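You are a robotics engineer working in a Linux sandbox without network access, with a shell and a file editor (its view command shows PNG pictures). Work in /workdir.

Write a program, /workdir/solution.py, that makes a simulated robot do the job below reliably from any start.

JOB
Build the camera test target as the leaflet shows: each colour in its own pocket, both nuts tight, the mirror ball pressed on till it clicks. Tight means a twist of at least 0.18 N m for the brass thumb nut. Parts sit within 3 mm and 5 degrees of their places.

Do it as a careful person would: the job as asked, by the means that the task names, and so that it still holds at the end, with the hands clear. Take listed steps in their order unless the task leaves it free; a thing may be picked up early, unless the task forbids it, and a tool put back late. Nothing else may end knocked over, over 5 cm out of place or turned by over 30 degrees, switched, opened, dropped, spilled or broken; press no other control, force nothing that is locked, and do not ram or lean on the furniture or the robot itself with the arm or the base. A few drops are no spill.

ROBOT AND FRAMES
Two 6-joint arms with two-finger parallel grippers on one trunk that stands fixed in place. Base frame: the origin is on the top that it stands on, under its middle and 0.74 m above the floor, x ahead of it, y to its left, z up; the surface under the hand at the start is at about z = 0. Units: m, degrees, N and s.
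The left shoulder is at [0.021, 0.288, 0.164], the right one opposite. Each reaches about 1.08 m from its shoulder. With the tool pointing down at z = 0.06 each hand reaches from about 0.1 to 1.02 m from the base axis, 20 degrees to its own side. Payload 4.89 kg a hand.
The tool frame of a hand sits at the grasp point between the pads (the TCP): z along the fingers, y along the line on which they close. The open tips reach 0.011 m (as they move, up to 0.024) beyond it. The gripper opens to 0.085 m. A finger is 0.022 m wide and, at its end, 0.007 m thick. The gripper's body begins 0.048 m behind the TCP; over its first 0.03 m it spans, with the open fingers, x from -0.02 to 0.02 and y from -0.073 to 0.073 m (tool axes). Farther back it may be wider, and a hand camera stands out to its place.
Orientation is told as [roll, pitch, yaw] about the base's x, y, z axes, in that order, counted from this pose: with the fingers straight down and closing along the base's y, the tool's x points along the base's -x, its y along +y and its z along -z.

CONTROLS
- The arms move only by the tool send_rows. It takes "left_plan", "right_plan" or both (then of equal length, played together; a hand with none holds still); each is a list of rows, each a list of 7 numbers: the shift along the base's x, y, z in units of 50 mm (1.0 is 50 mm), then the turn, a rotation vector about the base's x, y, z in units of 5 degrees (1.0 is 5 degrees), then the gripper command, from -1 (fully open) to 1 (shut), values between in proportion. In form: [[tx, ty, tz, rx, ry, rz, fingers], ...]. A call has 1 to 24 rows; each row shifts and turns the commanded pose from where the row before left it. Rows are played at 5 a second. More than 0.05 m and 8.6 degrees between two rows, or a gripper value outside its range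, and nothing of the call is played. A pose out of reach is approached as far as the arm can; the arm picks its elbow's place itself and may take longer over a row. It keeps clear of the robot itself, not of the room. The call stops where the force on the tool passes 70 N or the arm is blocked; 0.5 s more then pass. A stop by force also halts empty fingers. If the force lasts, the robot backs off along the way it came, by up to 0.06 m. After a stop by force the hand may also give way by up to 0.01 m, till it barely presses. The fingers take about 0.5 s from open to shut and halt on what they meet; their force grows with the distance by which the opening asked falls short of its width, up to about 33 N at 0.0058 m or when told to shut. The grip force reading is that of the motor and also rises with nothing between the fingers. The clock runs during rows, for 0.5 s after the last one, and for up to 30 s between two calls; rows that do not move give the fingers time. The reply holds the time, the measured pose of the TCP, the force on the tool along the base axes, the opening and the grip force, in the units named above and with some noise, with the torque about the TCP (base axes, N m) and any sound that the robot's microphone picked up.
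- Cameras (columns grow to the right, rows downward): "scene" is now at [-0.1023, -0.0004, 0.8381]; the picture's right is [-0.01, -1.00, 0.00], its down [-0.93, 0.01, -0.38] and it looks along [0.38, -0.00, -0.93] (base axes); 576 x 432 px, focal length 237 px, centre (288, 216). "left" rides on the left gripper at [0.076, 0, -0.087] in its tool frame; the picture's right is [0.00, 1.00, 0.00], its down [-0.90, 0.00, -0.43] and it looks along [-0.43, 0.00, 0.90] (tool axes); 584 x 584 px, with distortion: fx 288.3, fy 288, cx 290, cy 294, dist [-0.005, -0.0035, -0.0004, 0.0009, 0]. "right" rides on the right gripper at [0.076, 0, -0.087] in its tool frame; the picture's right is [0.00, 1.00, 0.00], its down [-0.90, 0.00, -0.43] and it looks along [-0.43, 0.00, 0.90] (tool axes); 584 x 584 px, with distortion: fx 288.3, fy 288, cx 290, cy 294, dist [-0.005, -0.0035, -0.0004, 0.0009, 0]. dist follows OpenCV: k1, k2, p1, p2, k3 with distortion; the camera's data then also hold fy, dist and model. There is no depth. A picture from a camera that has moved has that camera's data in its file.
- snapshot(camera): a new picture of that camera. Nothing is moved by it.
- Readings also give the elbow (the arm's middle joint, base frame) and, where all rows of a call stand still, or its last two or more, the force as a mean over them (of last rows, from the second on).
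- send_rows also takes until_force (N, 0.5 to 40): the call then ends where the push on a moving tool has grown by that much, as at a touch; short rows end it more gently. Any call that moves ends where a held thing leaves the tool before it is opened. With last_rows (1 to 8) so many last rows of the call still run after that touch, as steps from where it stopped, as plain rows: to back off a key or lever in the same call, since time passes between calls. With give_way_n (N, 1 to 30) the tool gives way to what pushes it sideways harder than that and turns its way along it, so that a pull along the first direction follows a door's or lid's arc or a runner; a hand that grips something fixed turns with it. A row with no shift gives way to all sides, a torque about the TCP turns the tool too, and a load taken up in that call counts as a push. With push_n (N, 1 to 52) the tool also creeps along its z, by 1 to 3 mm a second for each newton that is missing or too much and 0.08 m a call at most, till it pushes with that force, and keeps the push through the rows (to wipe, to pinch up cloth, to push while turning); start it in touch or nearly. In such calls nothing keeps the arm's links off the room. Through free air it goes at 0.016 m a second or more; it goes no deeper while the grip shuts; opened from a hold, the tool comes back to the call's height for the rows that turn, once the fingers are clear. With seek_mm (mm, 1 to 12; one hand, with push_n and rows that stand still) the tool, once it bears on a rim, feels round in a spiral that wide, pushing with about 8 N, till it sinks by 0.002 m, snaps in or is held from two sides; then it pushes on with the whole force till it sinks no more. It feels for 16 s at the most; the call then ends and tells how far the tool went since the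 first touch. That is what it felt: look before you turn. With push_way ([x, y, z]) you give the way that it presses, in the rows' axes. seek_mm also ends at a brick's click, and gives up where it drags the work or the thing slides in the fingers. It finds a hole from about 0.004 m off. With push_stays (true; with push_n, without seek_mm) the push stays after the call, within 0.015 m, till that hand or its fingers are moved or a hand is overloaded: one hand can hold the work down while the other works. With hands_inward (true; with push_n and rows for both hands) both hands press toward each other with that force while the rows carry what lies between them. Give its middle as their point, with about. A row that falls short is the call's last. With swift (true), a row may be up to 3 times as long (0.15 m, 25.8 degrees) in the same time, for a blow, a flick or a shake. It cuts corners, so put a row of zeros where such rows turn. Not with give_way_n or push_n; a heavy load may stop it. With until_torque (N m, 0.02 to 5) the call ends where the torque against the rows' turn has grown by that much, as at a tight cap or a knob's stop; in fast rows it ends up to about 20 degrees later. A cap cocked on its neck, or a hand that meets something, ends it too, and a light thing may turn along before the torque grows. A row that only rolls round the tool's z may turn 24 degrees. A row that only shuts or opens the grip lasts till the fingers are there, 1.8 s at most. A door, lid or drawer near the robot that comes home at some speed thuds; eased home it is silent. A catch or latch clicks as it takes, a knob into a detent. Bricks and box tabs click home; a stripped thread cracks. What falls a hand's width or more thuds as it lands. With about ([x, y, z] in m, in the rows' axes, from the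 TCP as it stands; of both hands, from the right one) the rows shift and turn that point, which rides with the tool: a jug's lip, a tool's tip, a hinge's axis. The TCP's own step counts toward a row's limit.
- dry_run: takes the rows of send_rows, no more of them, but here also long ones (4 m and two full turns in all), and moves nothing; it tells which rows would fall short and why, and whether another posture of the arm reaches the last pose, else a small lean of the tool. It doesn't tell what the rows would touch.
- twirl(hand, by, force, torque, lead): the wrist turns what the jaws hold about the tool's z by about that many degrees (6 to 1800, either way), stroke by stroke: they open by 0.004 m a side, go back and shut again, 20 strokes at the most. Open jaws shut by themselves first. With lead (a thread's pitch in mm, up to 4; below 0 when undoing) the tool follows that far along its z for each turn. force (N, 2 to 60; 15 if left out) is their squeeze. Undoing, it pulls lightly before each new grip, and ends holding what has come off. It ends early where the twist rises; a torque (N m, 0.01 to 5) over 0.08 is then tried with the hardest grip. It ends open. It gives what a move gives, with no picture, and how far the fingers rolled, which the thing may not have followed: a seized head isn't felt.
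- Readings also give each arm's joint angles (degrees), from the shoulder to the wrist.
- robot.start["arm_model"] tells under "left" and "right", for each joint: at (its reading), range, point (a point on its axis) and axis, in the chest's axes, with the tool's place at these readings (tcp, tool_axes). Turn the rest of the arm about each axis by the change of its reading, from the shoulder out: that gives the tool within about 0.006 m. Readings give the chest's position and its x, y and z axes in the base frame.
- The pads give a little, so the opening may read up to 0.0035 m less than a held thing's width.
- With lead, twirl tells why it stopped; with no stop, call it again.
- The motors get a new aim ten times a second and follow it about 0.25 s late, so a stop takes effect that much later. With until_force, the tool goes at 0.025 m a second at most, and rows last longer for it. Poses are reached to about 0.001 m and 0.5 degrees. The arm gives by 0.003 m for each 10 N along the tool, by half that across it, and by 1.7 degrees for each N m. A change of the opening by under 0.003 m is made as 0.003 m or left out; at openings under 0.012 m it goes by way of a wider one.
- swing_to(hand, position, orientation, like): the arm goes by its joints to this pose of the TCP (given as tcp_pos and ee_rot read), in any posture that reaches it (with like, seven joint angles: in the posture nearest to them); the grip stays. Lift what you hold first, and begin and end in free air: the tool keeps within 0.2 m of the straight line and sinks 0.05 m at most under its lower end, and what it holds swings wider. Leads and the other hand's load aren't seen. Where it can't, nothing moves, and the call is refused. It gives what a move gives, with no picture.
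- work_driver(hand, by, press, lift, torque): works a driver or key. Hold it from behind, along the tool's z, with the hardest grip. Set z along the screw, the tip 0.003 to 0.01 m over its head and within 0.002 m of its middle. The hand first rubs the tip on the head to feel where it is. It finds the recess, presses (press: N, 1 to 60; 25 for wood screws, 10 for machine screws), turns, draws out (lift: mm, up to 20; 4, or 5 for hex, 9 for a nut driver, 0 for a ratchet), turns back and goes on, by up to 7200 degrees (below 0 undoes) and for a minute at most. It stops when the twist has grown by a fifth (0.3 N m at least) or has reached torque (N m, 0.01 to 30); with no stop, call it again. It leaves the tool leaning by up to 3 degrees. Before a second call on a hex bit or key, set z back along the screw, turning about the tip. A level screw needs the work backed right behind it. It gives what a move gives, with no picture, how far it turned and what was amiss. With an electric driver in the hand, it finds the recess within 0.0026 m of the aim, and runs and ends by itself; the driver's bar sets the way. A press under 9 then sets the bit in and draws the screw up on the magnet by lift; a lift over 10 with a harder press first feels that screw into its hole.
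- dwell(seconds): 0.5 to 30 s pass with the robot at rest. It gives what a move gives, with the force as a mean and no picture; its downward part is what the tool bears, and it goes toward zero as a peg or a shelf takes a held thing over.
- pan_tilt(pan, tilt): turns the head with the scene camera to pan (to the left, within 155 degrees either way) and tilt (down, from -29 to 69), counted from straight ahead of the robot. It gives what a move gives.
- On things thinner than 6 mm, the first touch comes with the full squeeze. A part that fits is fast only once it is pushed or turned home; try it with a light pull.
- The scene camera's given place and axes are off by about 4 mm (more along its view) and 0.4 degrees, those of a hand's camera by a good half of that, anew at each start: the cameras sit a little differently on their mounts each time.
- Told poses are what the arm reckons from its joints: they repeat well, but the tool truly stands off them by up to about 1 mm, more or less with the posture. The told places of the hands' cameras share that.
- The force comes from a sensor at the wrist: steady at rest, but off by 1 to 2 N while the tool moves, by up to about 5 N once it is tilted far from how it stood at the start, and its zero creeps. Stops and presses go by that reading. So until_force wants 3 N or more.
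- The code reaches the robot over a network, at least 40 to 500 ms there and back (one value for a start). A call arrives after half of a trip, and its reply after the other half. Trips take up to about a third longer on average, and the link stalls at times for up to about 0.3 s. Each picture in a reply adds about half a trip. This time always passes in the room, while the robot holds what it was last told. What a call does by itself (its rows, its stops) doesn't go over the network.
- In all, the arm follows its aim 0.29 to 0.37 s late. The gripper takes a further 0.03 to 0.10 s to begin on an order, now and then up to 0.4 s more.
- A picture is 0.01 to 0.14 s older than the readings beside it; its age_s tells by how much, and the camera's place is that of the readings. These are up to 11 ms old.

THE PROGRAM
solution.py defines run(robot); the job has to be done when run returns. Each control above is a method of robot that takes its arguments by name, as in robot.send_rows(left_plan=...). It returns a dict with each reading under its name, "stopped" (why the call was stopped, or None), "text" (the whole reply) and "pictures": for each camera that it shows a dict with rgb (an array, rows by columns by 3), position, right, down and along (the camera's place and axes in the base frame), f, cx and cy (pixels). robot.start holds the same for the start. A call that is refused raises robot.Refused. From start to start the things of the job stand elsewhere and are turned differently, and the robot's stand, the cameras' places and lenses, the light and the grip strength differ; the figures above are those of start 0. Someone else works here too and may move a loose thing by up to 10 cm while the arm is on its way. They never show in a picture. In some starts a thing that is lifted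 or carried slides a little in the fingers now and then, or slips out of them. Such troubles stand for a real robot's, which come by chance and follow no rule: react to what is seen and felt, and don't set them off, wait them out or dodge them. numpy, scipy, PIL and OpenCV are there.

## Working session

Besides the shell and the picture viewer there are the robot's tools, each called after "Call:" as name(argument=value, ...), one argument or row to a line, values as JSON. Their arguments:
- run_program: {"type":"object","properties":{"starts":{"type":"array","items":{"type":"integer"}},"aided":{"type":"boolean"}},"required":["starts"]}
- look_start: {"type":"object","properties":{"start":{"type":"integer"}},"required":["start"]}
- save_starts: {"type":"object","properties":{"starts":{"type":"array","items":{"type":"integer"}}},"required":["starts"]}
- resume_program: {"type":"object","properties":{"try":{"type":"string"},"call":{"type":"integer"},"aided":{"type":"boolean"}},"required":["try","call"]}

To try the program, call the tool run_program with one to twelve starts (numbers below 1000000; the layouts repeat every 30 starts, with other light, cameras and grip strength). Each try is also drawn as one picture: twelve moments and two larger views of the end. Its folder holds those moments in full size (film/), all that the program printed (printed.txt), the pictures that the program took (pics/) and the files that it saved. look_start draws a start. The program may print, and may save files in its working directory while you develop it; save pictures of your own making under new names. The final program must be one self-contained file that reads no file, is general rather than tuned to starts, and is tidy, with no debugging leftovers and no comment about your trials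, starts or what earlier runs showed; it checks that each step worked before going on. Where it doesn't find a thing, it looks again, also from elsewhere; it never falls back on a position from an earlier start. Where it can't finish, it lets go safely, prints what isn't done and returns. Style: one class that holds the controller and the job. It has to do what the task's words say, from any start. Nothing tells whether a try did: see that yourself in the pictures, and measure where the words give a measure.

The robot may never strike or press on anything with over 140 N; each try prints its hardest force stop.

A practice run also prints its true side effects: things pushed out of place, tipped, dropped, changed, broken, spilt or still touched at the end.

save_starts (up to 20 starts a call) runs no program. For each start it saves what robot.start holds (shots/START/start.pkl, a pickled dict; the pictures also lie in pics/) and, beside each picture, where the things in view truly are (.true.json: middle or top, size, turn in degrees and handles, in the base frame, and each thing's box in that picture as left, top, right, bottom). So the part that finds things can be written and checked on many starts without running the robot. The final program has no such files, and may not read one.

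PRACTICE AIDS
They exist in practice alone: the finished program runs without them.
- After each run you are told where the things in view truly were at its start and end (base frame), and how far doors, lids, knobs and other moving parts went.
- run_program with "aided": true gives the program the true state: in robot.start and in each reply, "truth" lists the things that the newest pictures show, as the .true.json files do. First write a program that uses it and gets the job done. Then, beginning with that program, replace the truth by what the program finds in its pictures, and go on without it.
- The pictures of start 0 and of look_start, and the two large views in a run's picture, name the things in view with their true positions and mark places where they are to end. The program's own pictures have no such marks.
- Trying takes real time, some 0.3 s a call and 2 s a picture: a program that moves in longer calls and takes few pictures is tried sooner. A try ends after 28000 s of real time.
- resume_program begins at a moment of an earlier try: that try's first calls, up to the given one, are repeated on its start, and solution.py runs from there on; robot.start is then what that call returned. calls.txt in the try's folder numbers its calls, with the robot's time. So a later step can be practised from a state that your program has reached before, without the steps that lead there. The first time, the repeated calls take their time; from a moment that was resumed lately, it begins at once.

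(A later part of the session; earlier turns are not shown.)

View /workdir/runs/078_start213/film.png

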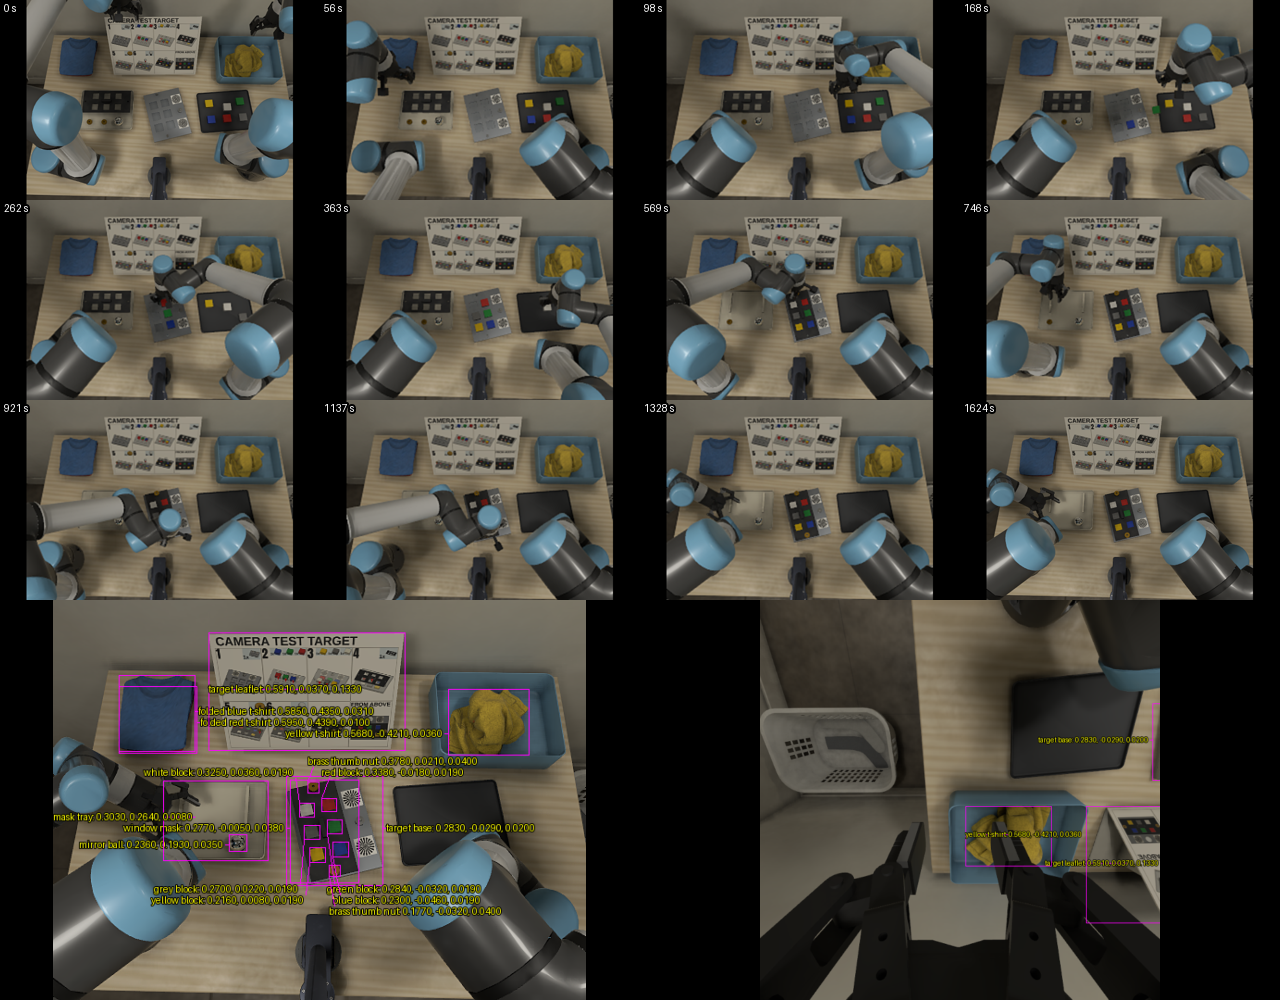

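```bash
cd /workdir; cat src/p3_find.py
```

```text
    # ---------------------------------------------------------------- finding

    def look_at(self, hand, point, choices, distance):
        """A picture of the point, with the first of the hand's orientations that is safe and in reach."""
        self.work_with(hand)
        opening, cloud = self.opening[hand], self.obstacles()
        hull = np.vstack([corners(box) for box in gripper_boxes(opening)])

        def risk(pose):
            lowness = 1000 * max(0.05 - carried(tool_frame(pose), hull)[:, 2].min(), 0)
            danger = (self.rear_risk(pose, opening) + lowness) / 5 + self.crowding(raised(pose, -0.005), opening, cloud)
            return round(danger + self.strain(hand, pose) / 20) if danger < 4 else np.inf

        poses = [self.view_pose(hand, point, angles, distance) for angles in choices]
        wrists = np.array([carried(tool_frame(pose), WRIST) for pose in poses])
        risks = np.array([risk(pose) for pose in poses], float)
        for _ in range(30):
            best = risks.argmin()
            if risks[best] == np.inf:
                break
            try:
                self.travel(hand, poses[best])
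                return self.look(hand)
            except RuntimeError as trouble:
                if "reach" not in str(trouble):
                    raise
            risks += 0.6 * (np.linalg.norm(wrists - wrists[best], axis=1) < 0.06)
            risks[best] = np.inf
        raise RuntimeError("no place to look from is in reach")

    def look_down(self, hand, point, yaw, distance=0.22):
        choices = [(0, lean, turn) for lean in (0, 10, 20, 30) for turn in (yaw, 0, -45 * SIDE[hand], -90 * SIDE[hand])]
        return self.look_at(hand, point, choices, distance)

    def look_aslant(self, hand, point, slant, eyes, distance=0.21):
        """A picture along a line about `slant` degrees from the plumb line, and from the lines to the other eyes."""
        others = self.obstacles() - point
        others = others[(others[:, 2] > 0) & (np.linalg.norm(others[:, :2], axis=1) > 0.027)]

        def cost(angles):
            pose = self.view_pose(hand, point, angles, distance)
            ray = tool_frame(pose)[:3, :3] @ CLEAR_RAY
            alike = sum(max(1.2 * slant - angle_between(ray, point - eye), 0) for eye in eyes)
            hidden = 2000 * max(0.018 - np.linalg.norm(np.cross(others, ray), axis=1).min(initial=1), 0)
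            return (abs(angle_between(ray, (0, 0, -1)) - slant) + alike + hidden + self.strain(hand, pose)
                    + abs(angles[2] - self.aim[hand][5]) / 20 + self.chance.uniform(0, 3))

        low, high = YAW_RANGE[hand]
        choices = itertools.product(range(-45, 46, 15), range(-30, 46, 15), range(low + 25, high - 20, 30))
        return self.look_at(hand, point, sorted(choices, key=cost)[:150], distance)

    def look_round(self, hand, point, slant, count, eyes=(), distance=0.21):
        views = []
        for _ in range(count):
            views.append(self.look_aslant(hand, point, slant, [*eyes, *(view.told[:3, 3] for view in views)], distance))
        return views

    def surveys(self, hand, y):
        """Pairs of pictures from high up, each with the area that it covers: first near y, then farther off."""
        side = SIDE[hand]
        others = sorted((0.21 * side, 0, -0.18 * side), key=lambda other: abs(other - y))
        for count, middle in enumerate([side * np.clip(side * y, -0.1, 0.21), *others]):
            x, height = (0.32, 0.32) if count % 2 == 0 else (0.29, 0.29)
            views = []
            for across in sorted((middle - 0.09, middle + 0.09), key=lambda value: abs(value - self.aim[hand][1])):
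                self.travel(hand, np.array([x + 0.04 * (side * across > 0.25) * (count % 2), across, height, 0, 0, 0]))
                views.append(self.look(hand))
            yield views, (0.07, self.rear + 0.08 + 0.025 * count, middle - 0.33, middle + 0.33)

    def set_base(self, place):
        self.base = levelled(place)
        self.base[2, 3] = 0
        self.rear = max(self.rear, carried(place, corners([(-0.118, 0.118), (-0.09, 0.09), (0,)]))[:, 0].max() + 0.025)

    def search_base(self, hand):
        for views, area in self.surveys(hand, 0.08 * SIDE[hand]):
            for shown in (views, views[1:]):
                places = [self.fit(shown, "base", place, (0.005, 0.005, 0.004, 0.002, 0.002, 0.03))
                          for place in self.candidates(shown, "base", area, 3)]
                ratings = [self.rating(shown, "base", place) for place in places]
                if max(ratings, default=0) > PARTS["base"].plain:
                    return self.set_base(places[np.argmax(ratings)])
        raise RuntimeError("the base isn't to be seen")

    def calibrate(self, hand):
        """Finds how the camera really sits on the hand, from five pictures of the base."""
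        for attempt in range(3):
            if self.base is None or attempt:
                self.search_base(hand)
            middle = carried(self.base, (0, 0, PLATE_TOP))
            views = [self.look_at(hand, middle, [np.multiply(angles, share) for share in (1, 0.7, 0.4)], distance)
                     for angles, distance in (((0, 0, 0), 0.22), ((0, 0, 70), 0.24), ((25, 0, 0), 0.24),
                                              ((-25, 0, 0), 0.24), ((0, 0, -70), 0.20))]
            place = self.fit(views, "base", self.base, (0.005, 0.005, 0, 0, 0, 0.02), (10, 8, 5, 3, 2, 1.5, 1.5),
                             calibrate=True)
            if min(self.rating([view], "base", place) for view in views) > 0.6:
                labels = carried(place, corners([(-0.0815, -0.0425, 0.0425, 0.0815), (0.0435, 0.0825), (PLATE_TOP,)]))
                whites = [self.colour_at(view, labels) for view in views]
                self.white[hand] = np.median([white for white in whites if white is not None], 0)
                self.calibrated.add(hand)
                return self.set_base(place)
            self.correction[hand] = np.eye(4)
        raise RuntimeError("the pictures of the base don't agree")

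    def base_in(self, views):
        """Follows the base in these pictures; False if it isn't near where it was."""
        place = self.fit(views, "base", self.base, (0.003, 0.003, 0.0003, 0.001, 0.001, 0.02), (6, 4, 2.5, 1.5, 1.5))
        found = min(self.rating([view], "base", place) for view in views) > PARTS["base"].plain
        if found:
            self.set_base(place)
        return found

    def look_at_base(self, hand, both_sides=False, toward=(0, 0)):
        """Pictures of the base, aimed half way from its middle toward the given point of it."""
        for _ in range(3):
            middle = carried(self.base, (toward[0] / 2, toward[1] / 2, PLATE_TOP))
            if both_sides:
                views = [self.look_at(hand, middle, [(roll, 0, 0), (roll / 2, 0, 0), (0, 0, 3 * roll)], 0.22)
                         for roll in (-22, 22)]
            else:
                views = [self.look_down(hand, middle, np.clip(self.aim[hand][5], -70, 70))]
            if self.base_in(views):
                return views
            self.search_base(hand)
        raise RuntimeError("the base isn't plain to see")

    def locate(self, views, shape, place):
        """The part's place near this one: level, unless the pictures plainly show it cocked or upside down."""
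        part, reaches = PARTS[kind_of(shape)], (6, 4, 2.5, 1.5)
        cock = 0.005 / part.radius
        if tilt(place) > 5:
            pivot = frame(middle_of(kind_of(shape), place))
            return self.fit(views, shape, place, (0.003, 0.003, 0.002, cock / 4, cock / 4, 0.08), reaches, pivot)
        places = [self.fit(views, shape, levelled(place), (0.003, 0.003, 0.002, cock / 20, cock / 20, 0.08), reaches)]
        if shape == "nut":
            flipped = places[0] @ frame((0, 0, 2 * part.middle), (np.pi, 0, 0))
            places.append(self.fit(views, shape, flipped, (0.003, 0.003, 0.004, cock / 20, cock / 20, 0.08), reaches))
            return max(places, key=lambda other: self.rating(views, shape, other))
        for x, y in ((cock, 0), (-cock, 0), (0, cock), (0, -cock)):
            guess = levelled(place) @ frame((0, 0, 0.003), (x, y, 0))
            places.append(self.fit(views, shape, guess, (0.004, 0.004, 0.004, cock, cock, 0.08), reaches))
        return max(places, key=lambda other: self.rating(views, shape, other) * (1 if other is places[0] else 0.8))

    def top_colour(self, views, kind, place):
        """The colour of the part's top, from the view with the least glare."""
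        part = PARTS[kind]
        ring = carried(place, circle((0, 0, part.face), 0.008 if kind == "nut" else 0.011, 12)[:, :3])
        if toppled(place):
            ring = circle(middle_of(kind, place), 0.006, 12)[:, :3]
        colours = [colour / self.white[view.hand] for view in views
                   for colour in [self.colour_at(view, ring)] if colour is not None]
        return min(colours, key=np.sum, default=np.zeros(3))

    def off_colour(self, name, views, place):
        """How far the colour here is from the named part's, allowing for sheen and shade; under 1 it may be that."""
        kind = kind_of(name)
        if kind not in ("block", "nut"):
            return 0.0
        colour = self.top_colour(views, kind, place) + 0.001
        if kind == "nut":
            return 0.0 if colour[0] > 1.5 * colour[2] else 2.0
        sheens = np.arange(0, 0.35, 0.05)
        models = np.add(COLOURS[name], sheens[:, None])
        shades = colour.sum() / models.sum(1)
        distances = np.linalg.norm(np.sqrt(colour / shades[:, None]) - np.sqrt(models), axis=1)
        return (distances / 0.35 + 1.2 * sheens + 0.4 * np.log(shades) ** 2).min()

    def misfit(self, name, views, place):
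        """How little the thing at this place looks like the named part; under 1 it may be that part."""
        kind = kind_of(name)
        doubts = (1 - self.rating(views, kind, place)) / (1 - PARTS[kind].plain), self.off_colour(name, views, place)
        return max(doubts) if max(doubts) > 1 else 0.3 * doubts[0] + 0.7 * doubts[1]

    def is_free(self, kind, place):
        """Whether a loose part can lie there: not inside the base, nor where one of its kind is built in."""
        x, y, z = carried(inverse(self.base), place[:3, 3])
        if kind != "ball" and abs(x) < 0.105 and abs(y) < 0.08 and z < 0.005:
            return False
        return all(apart(place, self.seat(name)) > 0.012 for name in self.seated if kind_of(name) == kind)

    def sightings(self, views, area, kind):
        """The free places in the area at which the pictures show the most of an upright part of this kind."""
        places = [self.fit(views, kind, place, (0.004, 0.004, 0.004, 0.01, 0.01, 0.1))
                  for place in self.candidates(views, kind, area, 4 if kind == "mask" else 20)]
        distinct = []
        for place in sorted(places, key=lambda place: -self.rating(views, kind, place)):
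            if self.is_free(kind, place) and all(apart(place, other) > 0.02 for other in distinct):
                distinct.append(place)
        return distinct

    def note_parts(self, views, area, kind):
        """Notes where the loose parts of one kind stand in these pictures."""
        names = [name for name in SEATS if kind_of(name) == kind and name not in self.seated]
        distinct = self.sightings(views, area, kind)
        misfits = np.minimum([[self.misfit(name, views, place) for place in distinct] for name in names], 1)
        stayed = [[name in self.places and apart(place, self.places[name]) < 0.01 for place in distinct]
                  for name in names]
        for row, column in zip(*linear_sum_assignment((misfits - 0.2 * np.array(stayed)).reshape(len(names), -1))):
            name, place = names[row], distinct[column]
            in_all = all(self.agreement(view, kind, place)[1] > 0.8 for view in views)
            if misfits[row, column] < 1 and (in_all or name not in self.places):
                self.places[name] = place
                self.homes.setdefault(name, place)

    def colour_spots(self, views, area, name):
        """The points in the area at which the pictures agree best on a small patch of the part's colour."""
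        xs, ys = np.arange(*area[:2], 0.002), np.arange(*area[2:], 0.002)
        levels = np.arange(0.008, 0.05, 0.005)
        wanted, scores = np.array(COLOURS[name]), []
        for level in levels:
            points = np.dstack([*np.meshgrid(xs, ys), np.full((len(ys), len(xs)), level)])
            alike, count = 1, 0
            for view in views:
                pixels = self.project(view, self.camera(view), points)
                colour = self.sample(view.image, pixels) / self.white[view.hand] + 0.01
                hue = np.linalg.norm(colour / colour.sum(2, keepdims=True) - wanted / wanted.sum(), axis=2) / 0.1
                brightness = np.log(colour.sum(2) / wanted.sum()) / (0.5 if kind_of(name) == "block" else 1.5)
                shown = self.sample(view.free, pixels, cv2.INTER_NEAREST) > 0
                alike, count = np.minimum(alike, np.where(shown, np.exp(-hue ** 2 - brightness ** 2), 1)), count + shown
            alike = alike * count / len(views)
            scores.append(cv2.GaussianBlur(alike, (0, 0), 4) - cv2.GaussianBlur(alike, (0, 0), 12))
        score, spots = np.max(scores, 0) * np.where(xs < self.rear + 0.02, 1, 0.3), []
        while len(spots) < 8 and score.max() > 0.06:
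            row, column = np.unravel_index(score.argmax(), score.shape)
            spots.append(np.array([xs[column], ys[row], levels[np.argmax(scores, 0)[row, column]]]))
            cv2.circle(score, (int(column), int(row)), 12, 0, -1)
        return spots

    def resting_place(self, views, kind, middle, yaw):
        """Of all the ways in which a part can rest with its middle near this point, the one that the pictures show."""
        part = PARTS[kind]
        turns = [(yaw + turn, 0, 0) for turn in (range(0, 90, 18) if kind == "block" else [0])]
        turns += [(azimuth, rest, (yaw - azimuth) * (kind == "mask")) for rest in part.rests + part.props
                  for azimuth in (range(0, 360, 24) if rest < 180 else [0])]
        places = []
        for turn in turns:
            turned = frame(middle, Rotation.from_euler("ZYZ", turn, degrees=True).as_rotvec())
            cock = 0.15 if turn[1] % 180 else 0.01
            pivot = frame(middle, (0, 0, np.radians(turn[0])))
            places.append(self.fit(views, kind, turned @ frame((0, 0, -part.middle)),
                                   (0.004, 0.004, 0.005, cock / 3, cock, 0.2), (8, 5, 3, 2, 1.5), pivot))
        sunk = [carried(place, part.body)[:, 2].min() < -0.006 for place in places]
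        ratings = [self.rating(views, kind, place) + 0.04 * (tilt(place) < 2) for place in places]
        return places[np.argmax(np.subtract(ratings, sunk))]

    def suspects(self, views, area, name):
        """The places in the area at which the part may rest, likeliest first."""
        kind = kind_of(name)
        others = [middle_of(kind_of(other), place) for other, place in self.known_places().items()]

        def is_new(point):
            return all(np.linalg.norm(point - other) > 0.015 for other in others)

        sighted = sorted(self.sightings(views, area, kind), key=lambda place: self.misfit(name, views, place))
        guesses = [(middle_of(kind, place), heading(place)) for place in sighted if is_new(middle_of(kind, place))][:3]
        if name in COLOURS:
            spots = [spot for spot in self.colour_spots(views, area, name) if is_new(spot)][:4]
            guesses += [(spot, 0) for spot in spots]
            guesses += [(spot - [0, 0, 0.015], 0) for spot in spots[:2] if kind == "block" and spot[2] > 0.025]
        places = [self.resting_place(views, kind, *guess) for guess in guesses]
        return sorted((place for place in places if is_new(middle_of(kind, place))),
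                      key=lambda place: self.misfit(name, views, place))

    def examine(self, hand, name, spot):
        """Looks at the spot from three sides, and notes the part's place if it rests near there."""
        try:
            views = self.look_round(hand, spot, 35, 3, distance=0.25 if name == "mask" else 0.21)
        except RuntimeError as trouble:
            print(f"{name}: {trouble}")
            return
        for place in self.suspects(views, np.repeat(spot[:2], 2) + [-0.03, 0.03, -0.03, 0.03], name)[:1]:
            if self.misfit(name, views, place) < 1 and self.rating(views, kind_of(name), place) > 0.34:
                self.places[name] = place
                self.homes.setdefault(name, place)
                if abs(place[1, 3]) < 0.17:
                    self.rear = max(self.rear, carried(place, PARTS[kind_of(name)].body)[:, 0].max())

    def search(self, hand, name, y):
        """Finds a part that has been dropped or moved, in whatever way it now rests."""
        kind, tried = kind_of(name), []
        self.look_at_base(hand)
        for views, area in self.surveys(hand, y):
            self.base_in(views)
            self.note_parts(views, area, kind)
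            self.places.pop(name, None)
            for place in self.suspects(views, area, name)[:2]:
                spot = middle_of(kind, place)
                if all(np.linalg.norm(spot - other) > 0.01 for other in tried):
                    tried.append(spot)
                    self.examine(hand if SIDE[hand] * spot[1] > -0.2 else OTHER[hand], name, spot)
                    if name in self.places:
                        return
        raise RuntimeError("it isn't to be seen within reach")
```

```bash
cd /workdir; sed -n 1,290p src/p4_job.py
```

```text
    # ---------------------------------------------------------------- handling

    def grips(self, hand, name, place, lean, opening):
        """The grips with this lean that take the part at this place, cheapest first.

        Where the part lies on its side or the fingers have met something, cramped grips are offered too:
        shallow ones with the jaws barely open, ones off the pads' middle and ones askew to the ball's stem.
        """
        kind, (low, high) = kind_of(name), YAW_RANGE[hand]
        part = PARTS[kind]
        square, period = closing_yaw(kind, place)
        yaws = wrap(square) + period * np.arange(-4, 5) if period else np.arange(low, high, 15)
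        snags = [snag for snag in self.snags if apart(snag.place, place) < 0.02]
        styles, cramped = [(opening, np.inf, 0, 0)], bool(snags) or toppled(place)
        if cramped:
            askew = [(0, 28), (0, -28)] if kind == "ball" and period else []
            styles += [(part.width + 0.007, SHALLOW, *way) for way in [(0, 0), (0.008, 0), (-0.008, 0), *askew]]
        cloud, ranked = self.obstacles(but=name), []
        for yaw, (gap, deepest, aside, skew) in itertools.product(yaws, styles):
            pose = grip_pose(kind, place, yaw + skew, lean, deepest, aside)
            strain, risk = self.strain(hand, pose), self.rear_risk(pose, gap)
            hold = carried(inverse(tool_frame(pose)) @ place, (0, 0, part.hold))
            if (not low <= pose[5] <= high or max(strain, risk) > 25
                    or (toppled(place) and hold[2] > fingertip_reach(part.width) + 0.0005)):
                continue
            crowding = max(self.crowding(pose, width, cloud) for width in (gap, part.width))
            alike = [other for other in self.tried if np.abs((pose - other) / [0.02, 0.02, 0.02, 90, 90, 20]).max() < 1]
            repeats = len(alike) + sum(abs(other[4] - lean) < 4 for other in alike)
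            snagged = sum(snag.gap <= gap and abs(wrap(pose[5] - snag.yaw, 180)) < 18
                          and fingertip_level(pose, part.width) < snag.level for snag in snags)
            cost = (5 * crowding + 40 * cramped * max(crowding - 3.5, 0) + risk * (1 + risk / 4) + 0.3 * strain
                    + abs(pose[5] + 10 * SIDE[hand]) / 25 + 7 * repeats + 100 * snagged
                    + 25 * (deepest == SHALLOW) + 1500 * abs(aside) + abs(skew))
            ranked.append(SimpleNamespace(pose=pose, gap=gap, deepest=deepest, aside=aside, skew=skew, cost=cost))
        return sorted(ranked, key=lambda grip: grip.cost)

    def seat_grips(self, hand, name, lean):
        """The grips that seat a part which the hand holds upright at this lean; none if that is too steep."""
        part = PARTS[kind_of(name)]
        if not min(part.leans) - 8 < lean < max(part.leans) + 8:
            return []
        return self.grips(hand, name, self.seat(name), lean, part.release)

    def first_in_reach(self, hand, grips):
        lifted = raised(self.aim[hand], 0.05)
        poses = (grip.pose for grip in grips[:8])
        return next((pose for pose in poses if self.reachable(hand, lifted, raised(pose, 0.1), pose)), None)

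    def plan_grip(self, hand, name, place):
        """The grip in which to take the part: one that suits its seat too, or else one in which to shift it."""
        part, plans, puts = PARTS[kind_of(name)], [], {}
        for lean in np.linspace(*LEAN_RANGE, 12) if toppled(place) else part.leans:
            for take in self.grips(hand, name, place, lean, part.approach)[:4]:
                upright = round(upright_lean(inverse(tool_frame(take.pose)) @ place)) if toppled(place) else lean
                if upright not in puts:
                    puts[upright] = self.seat_grips(hand, name, upright)
                if puts[upright]:
                    rank = np.abs(np.subtract(part.leans, upright)).argmin()
                    plans.append((take.cost + 2 * rank + puts[upright][0].cost, [take], puts[upright]))
                steepness = abs(upright - np.clip(upright, *LEAN_RANGE))
                detour = 60 + min(steepness, 20) + steepness / 2 + laying(kind_of(name), upright)[1]
                plans.append((take.cost + detour, [take]))
        for _, *stages in sorted(plans, key=lambda plan: plan[0])[:40]:
            if all(self.first_in_reach(hand, grips) is not None for grips in stages):
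                return stages[0][0]
        raise RuntimeError("it is out of reach")

    def close_look(self, hand, name, place, hover):
        """Pictures from near by that, with the one from the hover, show the part from different sides."""
        kind = kind_of(name)
        point = carried(place, (0, 0, PARTS[kind].face or 0.025))
        eye = carried(tool_frame(hover), self.mount[hand][:3, 3])
        slant, count = (45, 2) if kind == "ball" else (25, 1 + toppled(place))
        return self.look_round(hand, point, slant, count, [eye], 0.24 if kind == "mask" else 0.205)

    def pick(self, hand, name):
        """Takes the part up; False, with the jaws still round it, if it is fast where it is."""
        kind = kind_of(name)
        part = PARTS[kind]
        self.work_with(hand)
        place = planned = self.places[name]
        plan = self.plan_grip(hand, name, place)
        self.tried.append(plan.pose)
        lean, yaw = plan.pose[4:]
        rise = 0.048 if kind == "ball" else 0.035
        views = self.close_look(hand, name, place, raised(plan.pose, rise))
        place = self.locate(views, kind, place)
        if self.rating(views, kind, place) < 0.9 * part.plain:
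            raise RuntimeError("it isn't where it was")
        self.travel(hand, raised(grip_pose(kind, place, yaw, lean), rise), opening=plan.gap)
        self.unloaded = self.load(hand)
        views.append(self.look(hand))
        place = self.locate(views, kind, place)
        if (self.rating(views[-1:], kind, place) < 0.6 * part.plain or self.misfit(name, views, place) > 1
                or angle_between(place[:3, 2], planned[:3, 2]) > 25):
            raise RuntimeError("it isn't where it was")
        square, period = closing_yaw(kind, place)
        yaw += wrap(square + plan.skew - yaw, period) if period else 0
        grip = grip_pose(kind, place, yaw, lean, plan.deepest, plan.aside)
        self.move(hand, raised(grip, rise - 0.008))
        self.move(hand, grip, until_force=5)
        if self.measured(hand)[2] > grip[2] + 0.004:
            level = fingertip_level(self.measured(hand), plan.gap)
            self.snags.append(SimpleNamespace(place=place, gap=plan.gap, yaw=yaw, level=level))
            raise RuntimeError("the fingers met something")
        if self.reading["stopped"]:
            self.move(hand, raised(self.aim[hand], 0.002))
        self.move(hand, opening=0)
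        self.held = SimpleNamespace(name=name, kind=kind, source=place, pose=self.measured(hand),
                                    place=self.centred(kind, inverse(tool_frame(self.measured(hand))) @ place))
        del self.places[name]
        self.check_hold(hand)
        if self.is_fast(hand):
            return False
        self.move(hand, raised(self.aim[hand], 0.011), step=0.008)
        self.check_hold(hand)
        if not toppled(place):
            self.tried.pop()
        return True

    def is_fast(self, hand):
        """Tries the gripped part with a light pull, and eases off again if it doesn't come up."""
        start = self.aim[hand]
        self.move(hand, raised(start, 0.004), rest=1)
        if self.load(hand) - self.unloaded < 5.5:
            return False
        self.move(hand, start)
        return True

    @staticmethod
    def centred(kind, held):
        """The part's place in the tool frame once the jaws have centred it and, but for the ball, squared it up."""
        hold = (0, 0, PARTS[kind].hold)
        squared = frame(carried(held, hold) * [1, 0, 1], (0, np.arctan2(held[0, 2], held[2, 2]), 0))
        roll = -np.arcsin(held[1, 2]) if kind == "ball" else 0
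        return squared @ frame(turn=(roll, 0, 0)) @ frame(np.negative(hold))

    def check_hold(self, hand):
        if abs(self.gap(hand) - PARTS[self.held.kind].width) > 0.004:
            raise RuntimeError("it isn't in the fingers")

    def carry(self, hand, goal):
        """Brings the held part to the goal, no higher than it needs to clear what lies on the way."""
        cloud = self.obstacles()
        start, way = self.aim[hand][:2], goal[:2] - self.aim[hand][:2]
        along = np.clip((cloud[:, :2] - start) @ way / (way @ way + 1e-9), 0, 1)
        near = np.linalg.norm(cloud[:, :2] - start - along[:, None] * way, axis=1) < PARTS[self.held.kind].radius + 0.06
        hanging = max(pose[2] - carried(tool_frame(pose) @ self.held.place, PARTS[self.held.kind].body)[:, 2].min()
                      for pose in (self.aim[hand], (self.aim[hand] + goal) / 2, goal))
        self.travel(hand, goal, level=cloud[near, 2].max(initial=0.03) + 0.012 + hanging)
        self.check_hold(hand)

    def follow_held(self, view):
        """Sees how the part now lies between the fingers, and strikes it out of the picture.

        One picture tells little about distance, so the part is taken to have sunk or shifted, but not both.
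        """
        held, part = self.held, PARTS[self.held.kind]
        pivot = view.tool @ held.place @ frame((0, 0, part.hold))
        shape, close = held.kind, SimpleNamespace(**vars(view))
        if held.kind == "block":
            shape, close.free = "held block", np.ones_like(view.free)
        roll, pitch = {"nut": (0.005, 0.02), "ball": (0.1, 0.1)}.get(held.kind, (0.005, 0.03))
        sink_doubt, shift_doubt = (0.15, 0.04) if held.kind == "nut" else (0.04, 0.15)
        swings = corners([np.arange(-2, 3) * 0.18] * 2 + [[0]]) if held.kind == "ball" else [(0, 0, 0)]
        guesses = [(frame(), (0.0005, 0.0006, 0.0005, roll / 4, pitch / 4, 0.003), (2.5, 1.5, 1.5), 0)]
        guesses += [(frame((0, 0, z), swing), (0.0003, 0.0006, 0.002, roll, pitch, 0.005), (6, 4, 2.5, 1.5), sink_doubt)
                    for z in (0, -0.005) for swing in swings]
        guesses += [(frame((x, 0, 0)), (0.003, 0.0006, 0.0003, roll, pitch, 0.005), (8, 5, 3, 2, 1.5), shift_doubt)
                    for x in (0, 0.003, -0.003, 0.007, -0.007)]
        places = [self.fit([close], shape, pivot @ slide @ frame((0, 0, -part.hold)), spread, reaches, pivot)
                  for slide, spread, reaches, _ in guesses]
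        ratings = [self.rating([close], shape, place) - guess[-1] for place, guess in zip(places, guesses)]
        if max(ratings) < 0.15:
            raise RuntimeError("it lies askew in the fingers")
        place = places[np.argmax(ratings)]
        held.place = inverse(view.tool) @ place
        self.strike_out(view, carried(place, part.body), 4)

    def seat_pose(self, name, near):
        """The hand's pose, nearest to `near`, that brings the held part onto its seat."""
        seat = facing(self.seat(name), near[5], PARTS[kind_of(name)].period)
        return pose_of(seat @ inverse(self.held.place), near)

    def line_up(self, hand, name):
        """Carries the held part over its seat and looks at both; returns the pose that seats it."""
        part = PARTS[self.held.kind]
        for _ in range(3):
            grips = self.seat_grips(hand, name, upright_lean(self.held.place))
            near = self.first_in_reach(hand, grips)
            if near is None:
                raise RuntimeError("its seat is out of reach" if grips else "it has to be set upright first")
            goal = self.seat_pose(name, near)
            self.carry(hand, raised(goal, part.lead + 0.018))
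            view = self.look(hand)
            self.follow_held(view)
            spread = (0.0005, 0.0005, 0.0002, 0.0005, 0.0005, 0.001)
            place = self.fit([view], "base", self.base, spread, (3, 2, 1.5, 1.5))
            rating, share = self.agreement(view, "base", place)
            if share < 0.04 or rating > 0.5:
                self.base = place
                return self.seat_pose(name, goal)
            self.search_base(hand)
        raise RuntimeError("the base isn't plain to see")

    def above_seat(self, hand, name):
        return (tool_frame(self.measured(hand)) @ self.held.place)[2, 3] - SEATS[name][2]

    def put(self, hand, name):
        """Lowers the held part into its seat, feeling for the way in if it lands on the rim."""
        part = PARTS[self.held.kind]
        self.clicked = False
        for attempt, nudge in enumerate(NUDGES if name == "ball" else NUDGES[:1] * 4):
            goal = self.line_up(hand, name) + [*nudge, 0, 0, 0, 0]
            self.move(hand, raised(goal, part.lead + 0.005), rest=2)
            self.move(hand, raised(goal, part.lead + 0.004), rest=1)
            self.unloaded = self.load(hand)
            self.move(hand, raised(goal, -0.004), step=0.003, until_force=5)
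            if self.is_home(hand, name):
                return
            if name in STUDS or (attempt and name != "ball"):
                self.press(hand, rest=3, push_n=9, seek_mm=4)
                if self.is_home(hand, name):
                    return
            self.move(hand, raised(self.aim[hand], 0.015))
        raise RuntimeError("it doesn't go into its seat")

    def press(self, hand, *goals, **options):
        """Moves while pressing down, then eases off."""
        self.move(hand, *goals, push_way=[0, 0, -1], **options)
        self.move(hand, raised(self.aim[hand], GIVE * (self.unloaded - self.load(hand))))
        self.aim[hand] = self.measured(hand)

    def is_home(self, hand, name):
        """Whether the held part has sunk in; a nut is turned to catch its thread, the ball pressed till it clicks."""
        self.check_hold(hand)
        sunk = -0.004 < self.above_seat(hand, name) < PARTS[self.held.kind].play
        if name in STUDS:
            tool = tool_frame(self.aim[hand])
            axis = frame((tool @ self.held.place)[:3, 3])
            turned = axis @ frame(turn=(0, 0, -0.45)) @ inverse(axis) @ tool
            self.press(hand, pose_of(turned, self.aim[hand]), turn=3, push_n=6)
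            return self.is_fast(hand)
        if name != "ball":
            return sunk
        for force in (18, 28):
            if sunk and not self.clicked:
                self.move(hand, raised(self.aim[hand], -0.014), until_force=force)
        return self.clicked

    def release(self, hand):
        self.move(hand, opening=PARTS[self.held.kind].release)
        self.held = None
        self.move(hand, raised(self.aim[hand], 0.05))

    def spare_places(self, name):
        """Where the part may be set down: on the floor of the trays, clear of the other parts; the mask at home."""
        if name == "mask":
            return [self.homes[name]]
        spots = [home for other, home in self.homes.items() if kind_of(other) in ("block", "nut")]
        if "mask" in self.seated:
            spots += [self.homes["mask"] @ frame((x, 0, 0.004 - self.homes["mask"][2, 3])) for x in (-0.025, 0.025)]
        return [spot for spot in spots if all(apart(spot, other) > 0.045 for other in self.known_places().values())]

    def set_down(self, hand):
        """Sets the held part down upright or, if the hand can't lean so far, in the next best way that it can lie."""
        held, part = self.held, PARTS[self.held.kind]
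        lean, rest = laying(held.kind, upright_lean(held.place))
        choices = []
        for spot in self.spare_places(held.name):
            for grip in self.grips(hand, held.name, levelled(spot), lean, part.release):
                points = carried(tool_frame(grip.pose) @ held.place, np.vstack([(0, 0, part.hold), part.body]))
                grip.pose[:3] += spot[:3, 3] - [*points[0, :2], points[:, 2].min()]
                grip.cost += 20 * np.linalg.norm(grip.pose[:2] - self.aim[hand][:2]) + self.chance.uniform(0, 3)
                if rest:
                    next_grip = np.r_[grip.pose[:4], sum(LEAN_RANGE) - lean, grip.pose[5]]
                    grip.cost += 0.3 * self.strain(hand, next_grip) + self.rear_risk(next_grip, part.approach)
                choices.append(grip)
        goal = self.first_in_reach(hand, sorted(choices, key=lambda grip: grip.cost))
        goal = held.pose if goal is None else goal
        self.carry(hand, raised(goal, 0.02))
        self.move(hand, raised(goal, -0.012), until_force=4)

    def let_go(self, hand):
        """Frees the hand and lifts it clear."""
        if self.held is not None and self.gap(hand) > 0.006:
            try:
                self.set_down(hand)
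            except RuntimeError as trouble:
                print(f"{self.held.name}: {trouble}")
```

```bash
cd /workdir; sed -n 290,540p src/p4_job.py; cat src/dev.py; cat tmp/resume.py
```

```text
                print(f"{self.held.name}: {trouble}")
                if self.gap(hand) > 0.006:
                    self.move(hand, raised(self.aim[hand], -self.aim[hand][2]), until_force=4)
        self.held = None
        self.move(hand, opening=max(self.opening[hand], min(self.gap(hand) + 0.012, OPEN), 0.04))
        self.move(hand, raised(self.aim[hand], np.clip(0.13 - self.aim[hand][2], 0, 0.1)))

    def sits(self, name, views):
        """Whether the pictures show the part on its seat."""
        kind = kind_of(name)
        shape = "sunk block" if kind == "block" else kind
        seat = self.seat(name)
        place = self.locate(views, shape, seat)
        off = inverse(seat) @ place
        least = max(0.42, self.rating(views, "pocket", seat)) if kind == "block" else PARTS[kind].plain
        if (self.rating(views, shape, place) < least or self.off_colour(name, views, place) > 1
                or np.linalg.norm(off[:3, 3]) > 0.003 or tilt(off) > (2 if kind == "mask" else 7)):
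            return False
        if name == "mask":
            self.mask_on_base = inverse(self.base) @ place
        return True

    def proves_to_sit(self, hand, name, views):
        """Whether these pictures show the part on its seat or, if they leave a doubt, three more from close by do."""
        middle, distance = middle_of(kind_of(name), self.seat(name)), 0.25 if name == "mask" else 0.21
        return self.sits(name, views) or self.sits(name, self.look_round(hand, middle, 30, 3, distance=distance))

    def confirm(self, hand, name):
        self.seated.add(name)
        if name == "mask":
            self.mask_on_base = frame(SEATS[name])
        if not self.proves_to_sit(hand, name, self.look_at_base(hand, both_sides=True, toward=SEATS[name])):
            raise RuntimeError("it doesn't sit right")

    def clear_pocket(self, hand, name):
        """Takes another block that lies in this one's pocket back to the tray."""
        for other in POCKETS:
            if other != name and other in self.places and apart(self.places[other], self.seat(name)) < 0.03:
                self.pick(hand, other)
                self.let_go(hand)

    def install(self, name):
        """Takes the part from wherever it lies to its seat, and sees that it sits."""
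        usual = "right" if name in POCKETS else "left"
        y, crossed = 0.25 * SIDE[usual], False
        for _ in range(15):
            hand = usual
            try:
                if name not in self.places:
                    self.search(usual, name, y)
                y = self.places[name][1, 3]
                hand = usual if (SIDE[usual] * y > -0.2) != crossed else OTHER[usual]
                self.clear_pocket(hand, name)
                if self.pick(hand, name):
                    self.put(hand, name)
                elif name in STUDS:
                    self.note_level(name, self.held.source)
                self.release(hand)
                y = self.base[1, 3]
                return self.confirm(hand, name)
            except RuntimeError as trouble:
                print(f"{name}: {trouble}")
                carrying = self.held is not None
                self.let_go(self.working)
                y = self.aim[hand][1] if carrying else y
                crossed = "reach" in str(trouble) and not crossed
                self.seated.discard(name)
                self.places.pop(name, None)
                if name in STUDS:
                    self.turns[name] = 0
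                if name == "mask":
                    self.mask_on_base = None
        raise RuntimeError(f"the {name} isn't in its place")

    # ---------------------------------------------------------------- screwing

    def note_level(self, name, place):
        self.turns[name] = np.clip((SEATS[name][2] - place[2, 3]) / PITCH, 0, MOST_TURNS)

    def over_nut(self, hand, name):
        """Brings the hand down round the nut; returns the yaws between which it is free to turn there."""
        self.look_at_base(hand)
        cloud, (low, high) = self.obstacles(but=name), YAW_RANGE[hand]
        spans = []
        for sweep in STROKES:
            for start in np.arange(high - 10, low + sweep, -15):
                poses = [grip_pose("nut", self.seat(name), yaw, 0) for yaw in np.linspace(start, start - sweep, 8)]
                risk = max(self.rear_risk(pose, 0.034) + 3 * self.crowding(pose, 0.034, cloud) for pose in poses)
                spans.append((risk + abs(start - sweep / 2) / 30 - sweep / 20, poses))
        for _, poses in sorted(spans, key=lambda span: span[0]):
            if self.reachable(hand, raised(self.aim[hand], 0.05), raised(poses[0], 0.05), *poses):
                self.travel(hand, raised(poses[0], 0.03), level=0.1, opening=0.036)
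                self.move(hand, poses[0], until_force=5)
                if self.measured(hand)[2] > poses[0][2] + 0.004:
                    raise RuntimeError("the fingers met something")
                return poses[0][5], poses[-1][5]
        raise RuntimeError("it is out of reach")

    def regrip_nut(self, hand, name, yaw):
        """Takes the nut anew at this yaw; returns what the wrist reads as no twist."""
        if self.opening[hand] < 0.03:
            self.move(hand, opening=0.034)
        self.move(hand, grip_pose("nut", self.seat(name), yaw, 0), rest=1)
        no_twist = self.reading[hand + "_torque"][2]
        self.move(hand, opening=0)
        if abs(self.gap(hand) - PARTS["nut"].width) > 0.004 or self.reading[hand + "_gripper_force"] < 10:
            raise RuntimeError("it isn't between the fingers")
        return no_twist

    def turn_nut(self, hand, name, by, **options):
        """Turns the gripped nut clockwise, following its thread; returns why the hand stopped short, or None."""
        yaw = self.aim[hand][5]
        stopped = self.move(hand, self.aim[hand] - [0, 0, PITCH * by / 360, 0, 0, by], **options)
        self.turns[name] += (yaw - self.aim[hand][5]) / 360
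        return stopped

    def spin(self, hand, name, first, last, turns):
        """Spins the nut down or up till it is this many turns along its thread; whether it got there."""
        for _ in range(40):
            by = np.clip(360 * (turns - self.turns[name]), last - first, first - last)
            if abs(by) < 15:
                return True
            self.regrip_nut(hand, name, first if by > 0 else last)
            self.turn_nut(hand, name, by)
        return False

    def twist(self, hand, name, first, last, torque):
        """Turns the nut from one yaw to the other in small steps; whether it held this twist or slipped the pads."""
        way = np.sign(first - last)
        no_twist, twists, stopped = self.regrip_nut(hand, name, first), [0.0], None
        while way * (self.aim[hand][5] - last) > 3 and not stopped:
            stopped = self.turn_nut(hand, name, 5 * way, rest=1)
            twists.append(way * (self.reading[hand + "_torque"][2] - no_twist))
            if min(twists[-2:]) > torque or twists[-1] > torque + 0.1:
                return True
        return sorted(twists)[-2:][0] > TIGHT

    def tighten(self, hand, name, first, last, torque):
        """Spins the nut down to the mask and twists it for a stroke at most; whether it then holds this torque."""
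        return (self.spin(hand, name, first, last, max(FREE_TURNS, self.turns[name]))
                and (torque == 0 or self.twist(hand, name, first, last, torque)))

    def clamps(self, hand, name, first, last, torque):
        """Whether the nut also resists being undone with this torque; if so, it is tightened again."""
        if not self.twist(hand, name, last, last + 90, torque):
            return False
        return any(self.twist(hand, name, first, last, TWISTS[-1]) for _ in range(2))

    def on_stud(self, hand, name):
        """Whether the nut is to be seen on its stud; notes at what level."""
        self.look_at_base(hand)
        middle = middle_of("nut", self.seat(name))
        views = self.look_round(hand, middle, 30, 3)
        place = self.resting_place(views, "nut", middle, 0)
        found = self.misfit(name, views, place) < 1 and apart(place, self.seat(name)) < 0.004 and not toppled(place)
        self.note_level(name, place if found else frame(SEATS[name]))
        return found

    def work_nut(self, name, work, amount):
        """Sets the nut on if need be and does this work on it; returns what the work does, or None after a mishap."""
        if name not in self.seated:
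            self.install(name)
        hand = "left"
        try:
            done = work(hand, name, *self.over_nut(hand, name), amount)
            self.move(hand, opening=0.036)
            self.move(hand, raised(self.aim[hand], 0.04))
        except RuntimeError as trouble:
            print(f"{name}: {trouble}")
            self.let_go(hand)
            if not self.on_stud(hand, name):
                self.seated.discard(name)
            return None
        return done

    def tighten_evenly(self):
        """Brings both nuts down and tightens them by turns, so that the mask stays level."""
        for torque in TWISTS:
            waiting = list(STUDS)
            for _ in range(14):
                waiting = [name for name in waiting if not self.work_nut(name, self.tighten, torque)]
            if waiting:
                raise RuntimeError(f"the {waiting[0]} isn't tight")

    def screw_nuts(self):
        """Tightens both nuts. One that then comes loose lightly has run out of thread, so both are run down anew."""
        self.tighten_evenly()
        for _ in range(3):
            held = {name: self.work_nut(name, self.clamps, TIGHT) for name in STUDS}
            if all(held.values()):
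                return
            if None not in held.values():
                for name in sorted(STUDS, key=held.get):
                    print(f"{name}: it is eased off to level the mask")
                    self.turns[name] = TIGHT_TURNS if held[name] else FREE_TURNS - 0.1
                    self.work_nut(name, self.spin, FREE_TURNS - 1.8)
            self.tighten_evenly()

    # ---------------------------------------------------------------- the job

    def get_ready(self):
        """Parks the hands, each wrist tipped away from the wall before it rises; then finds the base and the parts."""
        for hand in SIDE:
            self.move(hand, self.aim[hand] - [0, 0, 0, 0, 8, 0])
            self.move(hand, raised(self.aim[hand], max(0.38 - self.aim[hand][2], 0)))
            self.park(hand)
        for hand, kinds in (("left", ("mask", "nut", "ball")), ("right", ("block",))):
            self.calibrate(hand)
            views, area = next(self.surveys(hand, 0.25 * SIDE[hand]))
            for kind in kinds:
                self.note_parts(views, area, kind)

    def fill_pockets(self):
        for _ in range(3):
            for name in POCKETS:
                if name not in self.seated:
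                    self.install(name)
            views = self.look_at_base("right", both_sides=True)
            self.seated = {name for name in POCKETS if self.proves_to_sit("right", name, views)}
            grey, white = (self.top_colour(views, "block", self.seat(name)).sum()
                           for name in ("grey block", "white block"))
            if grey > 1.3 * white:
                self.seated -= {"grey block", "white block"}
            if len(self.seated) == len(POCKETS):
                return
        raise RuntimeError("not every block sits in its pocket")

    def build(self):
        steps = [("the pockets filled", self.fill_pockets), ("the mask laid on", lambda: self.install("mask")),
                 ("both nuts tight", self.screw_nuts), ("the mirror ball pressed on", lambda: self.install("ball"))]
        try:
            self.get_ready()
            while steps:
                steps[0][1]()
                steps.pop(0)
        except (RuntimeError, ValueError, self.robot.Refused) as trouble:
            print(f"Stopped: {trouble}. Not done: {', '.join(label for label, _ in steps)}.")
            if self.working:
                self.let_go(self.working)
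        else:
            print("The camera test target is built.")
        if self.working:
            self.park(self.working)


def run(robot):
    TargetBuilder(robot).build()


import pickle, traceback, builtins
np.set_printoptions(precision=2, suppress=True, linewidth=200)
LOG = open('log.txt', 'w')
def log(*w): builtins.print(*w, file=LOG, flush=True)
def print(*w):
    log('>>', *w); (w[0].startswith(('Stopped', 'The', 'CRASH')) and builtins.print(' '.join(map(str, w))[:90]))
class Tap:
    def __init__(s, r): s.r = r; s.start = r.start; s.Refused = r.Refused; s.last = None; s.n = 0
    def __getattr__(s, n):
        def f(**k):
            s.n += 1
            o = getattr(s.r, n)(**k)
            if n == 'snapshot': s.last = o
            t = o['text']
            if 'heard' in t: log('      HEARD', s.n, [l for l in t.split('\n') if 'heard' in l])
            if o.get('stopped') and 'changed by as much' not in o['stopped']: log('      STOP', s.n, o['stopped'][:110])
            if 'seek_mm' in k: log('      SEEK', [l for l in t.split('\n') if 'went' in l])
            return o
        return f
def rel(a, b):
    d = inverse(a) @ b; return np.r_[d[:3, 3] * 1e3, np.degrees(cv2.Rodrigues(d[:3, :3])[0].ravel())]
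def xyz(p): return np.r_[p[:3, 3] * 1e3, heading(p), tilt(p)]
class Dev(TargetBuilder):
    V = []
    EXTRA = False
    def note(s, *w):
        log(f"   [{s.robot.n} {s.reading['time_s']:.0f}s v{len(s.V)-1}]", *w)
    def look(s, hand):
        v = super().look(hand); o = s.robot.last; p = dict(o['pictures'][hand]); rgb = p.pop('rgb'); n = f'v{len(s.V):02d}'
        cv2.imwrite(n + '.png', rgb[:, :, ::-1])
        s.V.append(dict(name=n, hand=hand, pic=p, truth=o.get('truth'), pose=s.measured(hand), gap=s.gap(hand), call=s.robot.n, corr=s.correction[hand].copy(),
            base=None if s.base is None else s.base.copy(), seated=set(s.seated), mob=s.mask_on_base, places=dict(s.places), white=dict(s.white), held=None if s.held is None else dict(vars(s.held)),
            state={k: pickle.loads(pickle.dumps(x)) for k, x in vars(s).items() if k in ('aim', 'opening', 'mount', 'correction', 'calibrated', 'seated', 'mask_on_base', 'white', 'base', 'places', 'homes', 'rear', 'working', 'held', 'turns', 'unloaded', 'tried', 'snags', 'chance')}))
        return v
    def examine(s, h, n, spot):
        super().examine(h, n, spot); p = s.places.get(n)
        s.note('spot', spot * 1e3, *(['-'] if p is None else [xyz(p), 'az %.0f' % np.degrees(np.arctan2(p[1, 2], p[0, 2]))]), s.truth(n, spot))
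    def load(s, h): s.lastload = super().load(h); return s.lastload
    def is_fast(s, h):
        r = super().is_fast(h); s.note('  pull %.1f' % (s.lastload - s.unloaded), r); return r
    def turn_nut(s, h, *a, **k):
        r = super().turn_nut(h, *a, **k); s.tw.append(round(s.reading[h + '_torque'][2] - s.t0, 2)); return r
    def twist(s, h, n, *a):
        s.tw = []; r = super().twist(h, n, *a); s.note(n, s.tw); return r
    def truth(s, name, near=None):
        k = {'nut': 'nut', 'ball': 'ball', 'mask': 'window'}.get(kind_of(name), name)
        T = [t for t in s.robot.last.get('truth') or [] if k in t['name']]
        if len(T) > 1: T = [min(T, key=lambda t: np.linalg.norm(t['centre'][:2] - (s.aim[s.working] if near is None else near)[:2]))]
        return ' '.join('T(%d %d f%d y%d t%d)' % (round(t['centre'][0] * 1e3), round(t['centre'][1] * 1e3), round(t['foot_top_z'][0] * 1e3), t['yaw'], t['tilt']) for t in T)
    def calibrate(s, h):
        super().calibrate(h); s.note('cal', h, rel(np.eye(4), s.correction[h]), xyz(s.base))
    def note_parts(s, v, a, k):
        super().note_parts(v, a, k); s.note('found', {n.split()[0]: xyz(p).round().astype(int).tolist()[:4] for n, p in s.places.items() if kind_of(n) == k})
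    def pick(s, h, n):
        r = super().pick(h, n); s.note('picked', r, n, h, xyz(s.held.source), 'pose', s.held.pose[4:], s.gap(h)); return r
    def follow_held(s, v):
        a = s.held.place; v0 = SimpleNamespace(**vars(v)); v0.free = v.free.copy()
        try: super().follow_held(v)
        finally: s.note('  held', rel(a, s.held.place), 'r%.2f' % s.rating([v0], s.held.kind, v.tool @ s.held.place), xyz(v.tool @ s.held.place), s.truth(s.held.name)); s.hv = v; s.b0 = s.base
    def line_up(s, h, n):
        g = super().line_up(h, n); s.note('  base', rel(s.b0, s.base), '%.2f %.2f' % s.agreement(s.hv, 'base', s.base), 'goal', g[3:]); s.goal = g; return g
    def above_seat(s, h, n):
        z = super().above_seat(h, n)
        if getattr(s, 'zn', 0) != s.robot.n: s.note('  above %.1f' % (z * 1e3), 'err', (s.measured(h) - s.goal) * [1e3, 1e3, 1e3, 1, 1, 1], 'F', s.reading[h + '_contact_force']); s.zn = s.robot.n
        return z
    def work_nut(s, n, w, t):
        r = super().work_nut(n, w, t); s.note('worked', n, w.__name__, t, r, 'turns %.2f' % s.turns[n], 'grip', s.gf); return r
    def regrip_nut(s, h, *a):
        r = super().regrip_nut(h, *a); s.gf = s.reading[h + '_gripper_force']; s.t0 = r; s.tw.append('|'); return r
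    gf = 0; tw = []
    def locate(s, *a, **k):
        s.lastfit = super().locate(*a, **k); s.lastkind = a[1]; return s.lastfit
    def sits(s, n, v):
        r = super().sits(n, v); p = s.lastfit
        s.note('  sits', n, r, rel(s.seat(n), p), 'r%.2f' % s.rating(v, s.lastkind, p), s.truth(n))
        return r
def run(robot):
    j = Dev(Tap(robot))
    try: j.build()
    except Exception: log(traceback.format_exc()); print('CRASH')
    pickle.dump(Dev.V, open('views.pkl', 'wb'))
# resume.py DIR VIEW 'code using j' : builds solution.py that restores the state of that view; prints the call to resume at
import sys,pickle,subprocess,base64,zlib,textwrap
d,k,code=sys.argv[1],int(sys.argv[2]),sys.argv[3]
if code.endswith('.py'): code=open(code).read()
v=pickle.load(open(d+'/views.pkl','rb'))[k]
blob=base64.b64encode(zlib.compress(pickle.dumps(v['state']))).decode()
open('/workdir/tmp/x_resume.py','w').write(f'''
def run(robot):
    import base64, zlib
    j = Dev.__new__(Dev); j.robot = Tap(robot); j.robot.n = {v['call']}
    j.clicked = False; j.tried = []; j.snags = []; j.chance = np.random.default_rng(0)
    vars(j).update(pickle.loads(zlib.decompress(base64.b64decode("{blob}"))))
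    j.reading = j.robot.dwell(seconds=0.5)
    try:
{textwrap.indent(code,' '*8)}
    except Exception: log(traceback.format_exc()); print('CRASH')
    pickle.dump(Dev.V, open('views.pkl', 'wb'))
''')
subprocess.run(['python3','/workdir/src/build.py','/workdir/tmp/x_resume.py']); print('call',v['call'])
```

```bash
cd /workdir; grep -v dry_run runs/078_start213/calls.txt | tail -25 | cut -c1-260; ls runs/078_start213/pics | tail -8
```

```text
1131 1390.4 s send_rows
1132 1391.6 s send_rows
1213 1413.0 s send_rows
1214 1414.0 s send_rows
1295 1435.7 s send_rows
1296 1436.7 s send_rows
1377 1458.3 s send_rows
1378 1459.4 s send_rows
1459 1481.2 s send_rows
1460 1482.2 s send_rows
1541 1503.8 s send_rows
1542 1504.8 s send_rows
1623 1526.7 s send_rows
1624 1527.7 s send_rows
1705 1549.6 s send_rows
1706 1550.6 s send_rows
1787 1572.6 s send_rows
1788 1573.6 s send_rows
1869 1595.2 s send_rows
1870 1596.2 s send_rows
1951 1618.1 s send_rows
1952 1619.1 s send_rows
1953 1620.2 s send_rows
1954 1621.2 s send_rows
1960 1623.6 s send_rows
801_left.json
801_left.png
838_left.json
838_left.png
856_left.json
856_left.png
859_left.json
859_left.png
```

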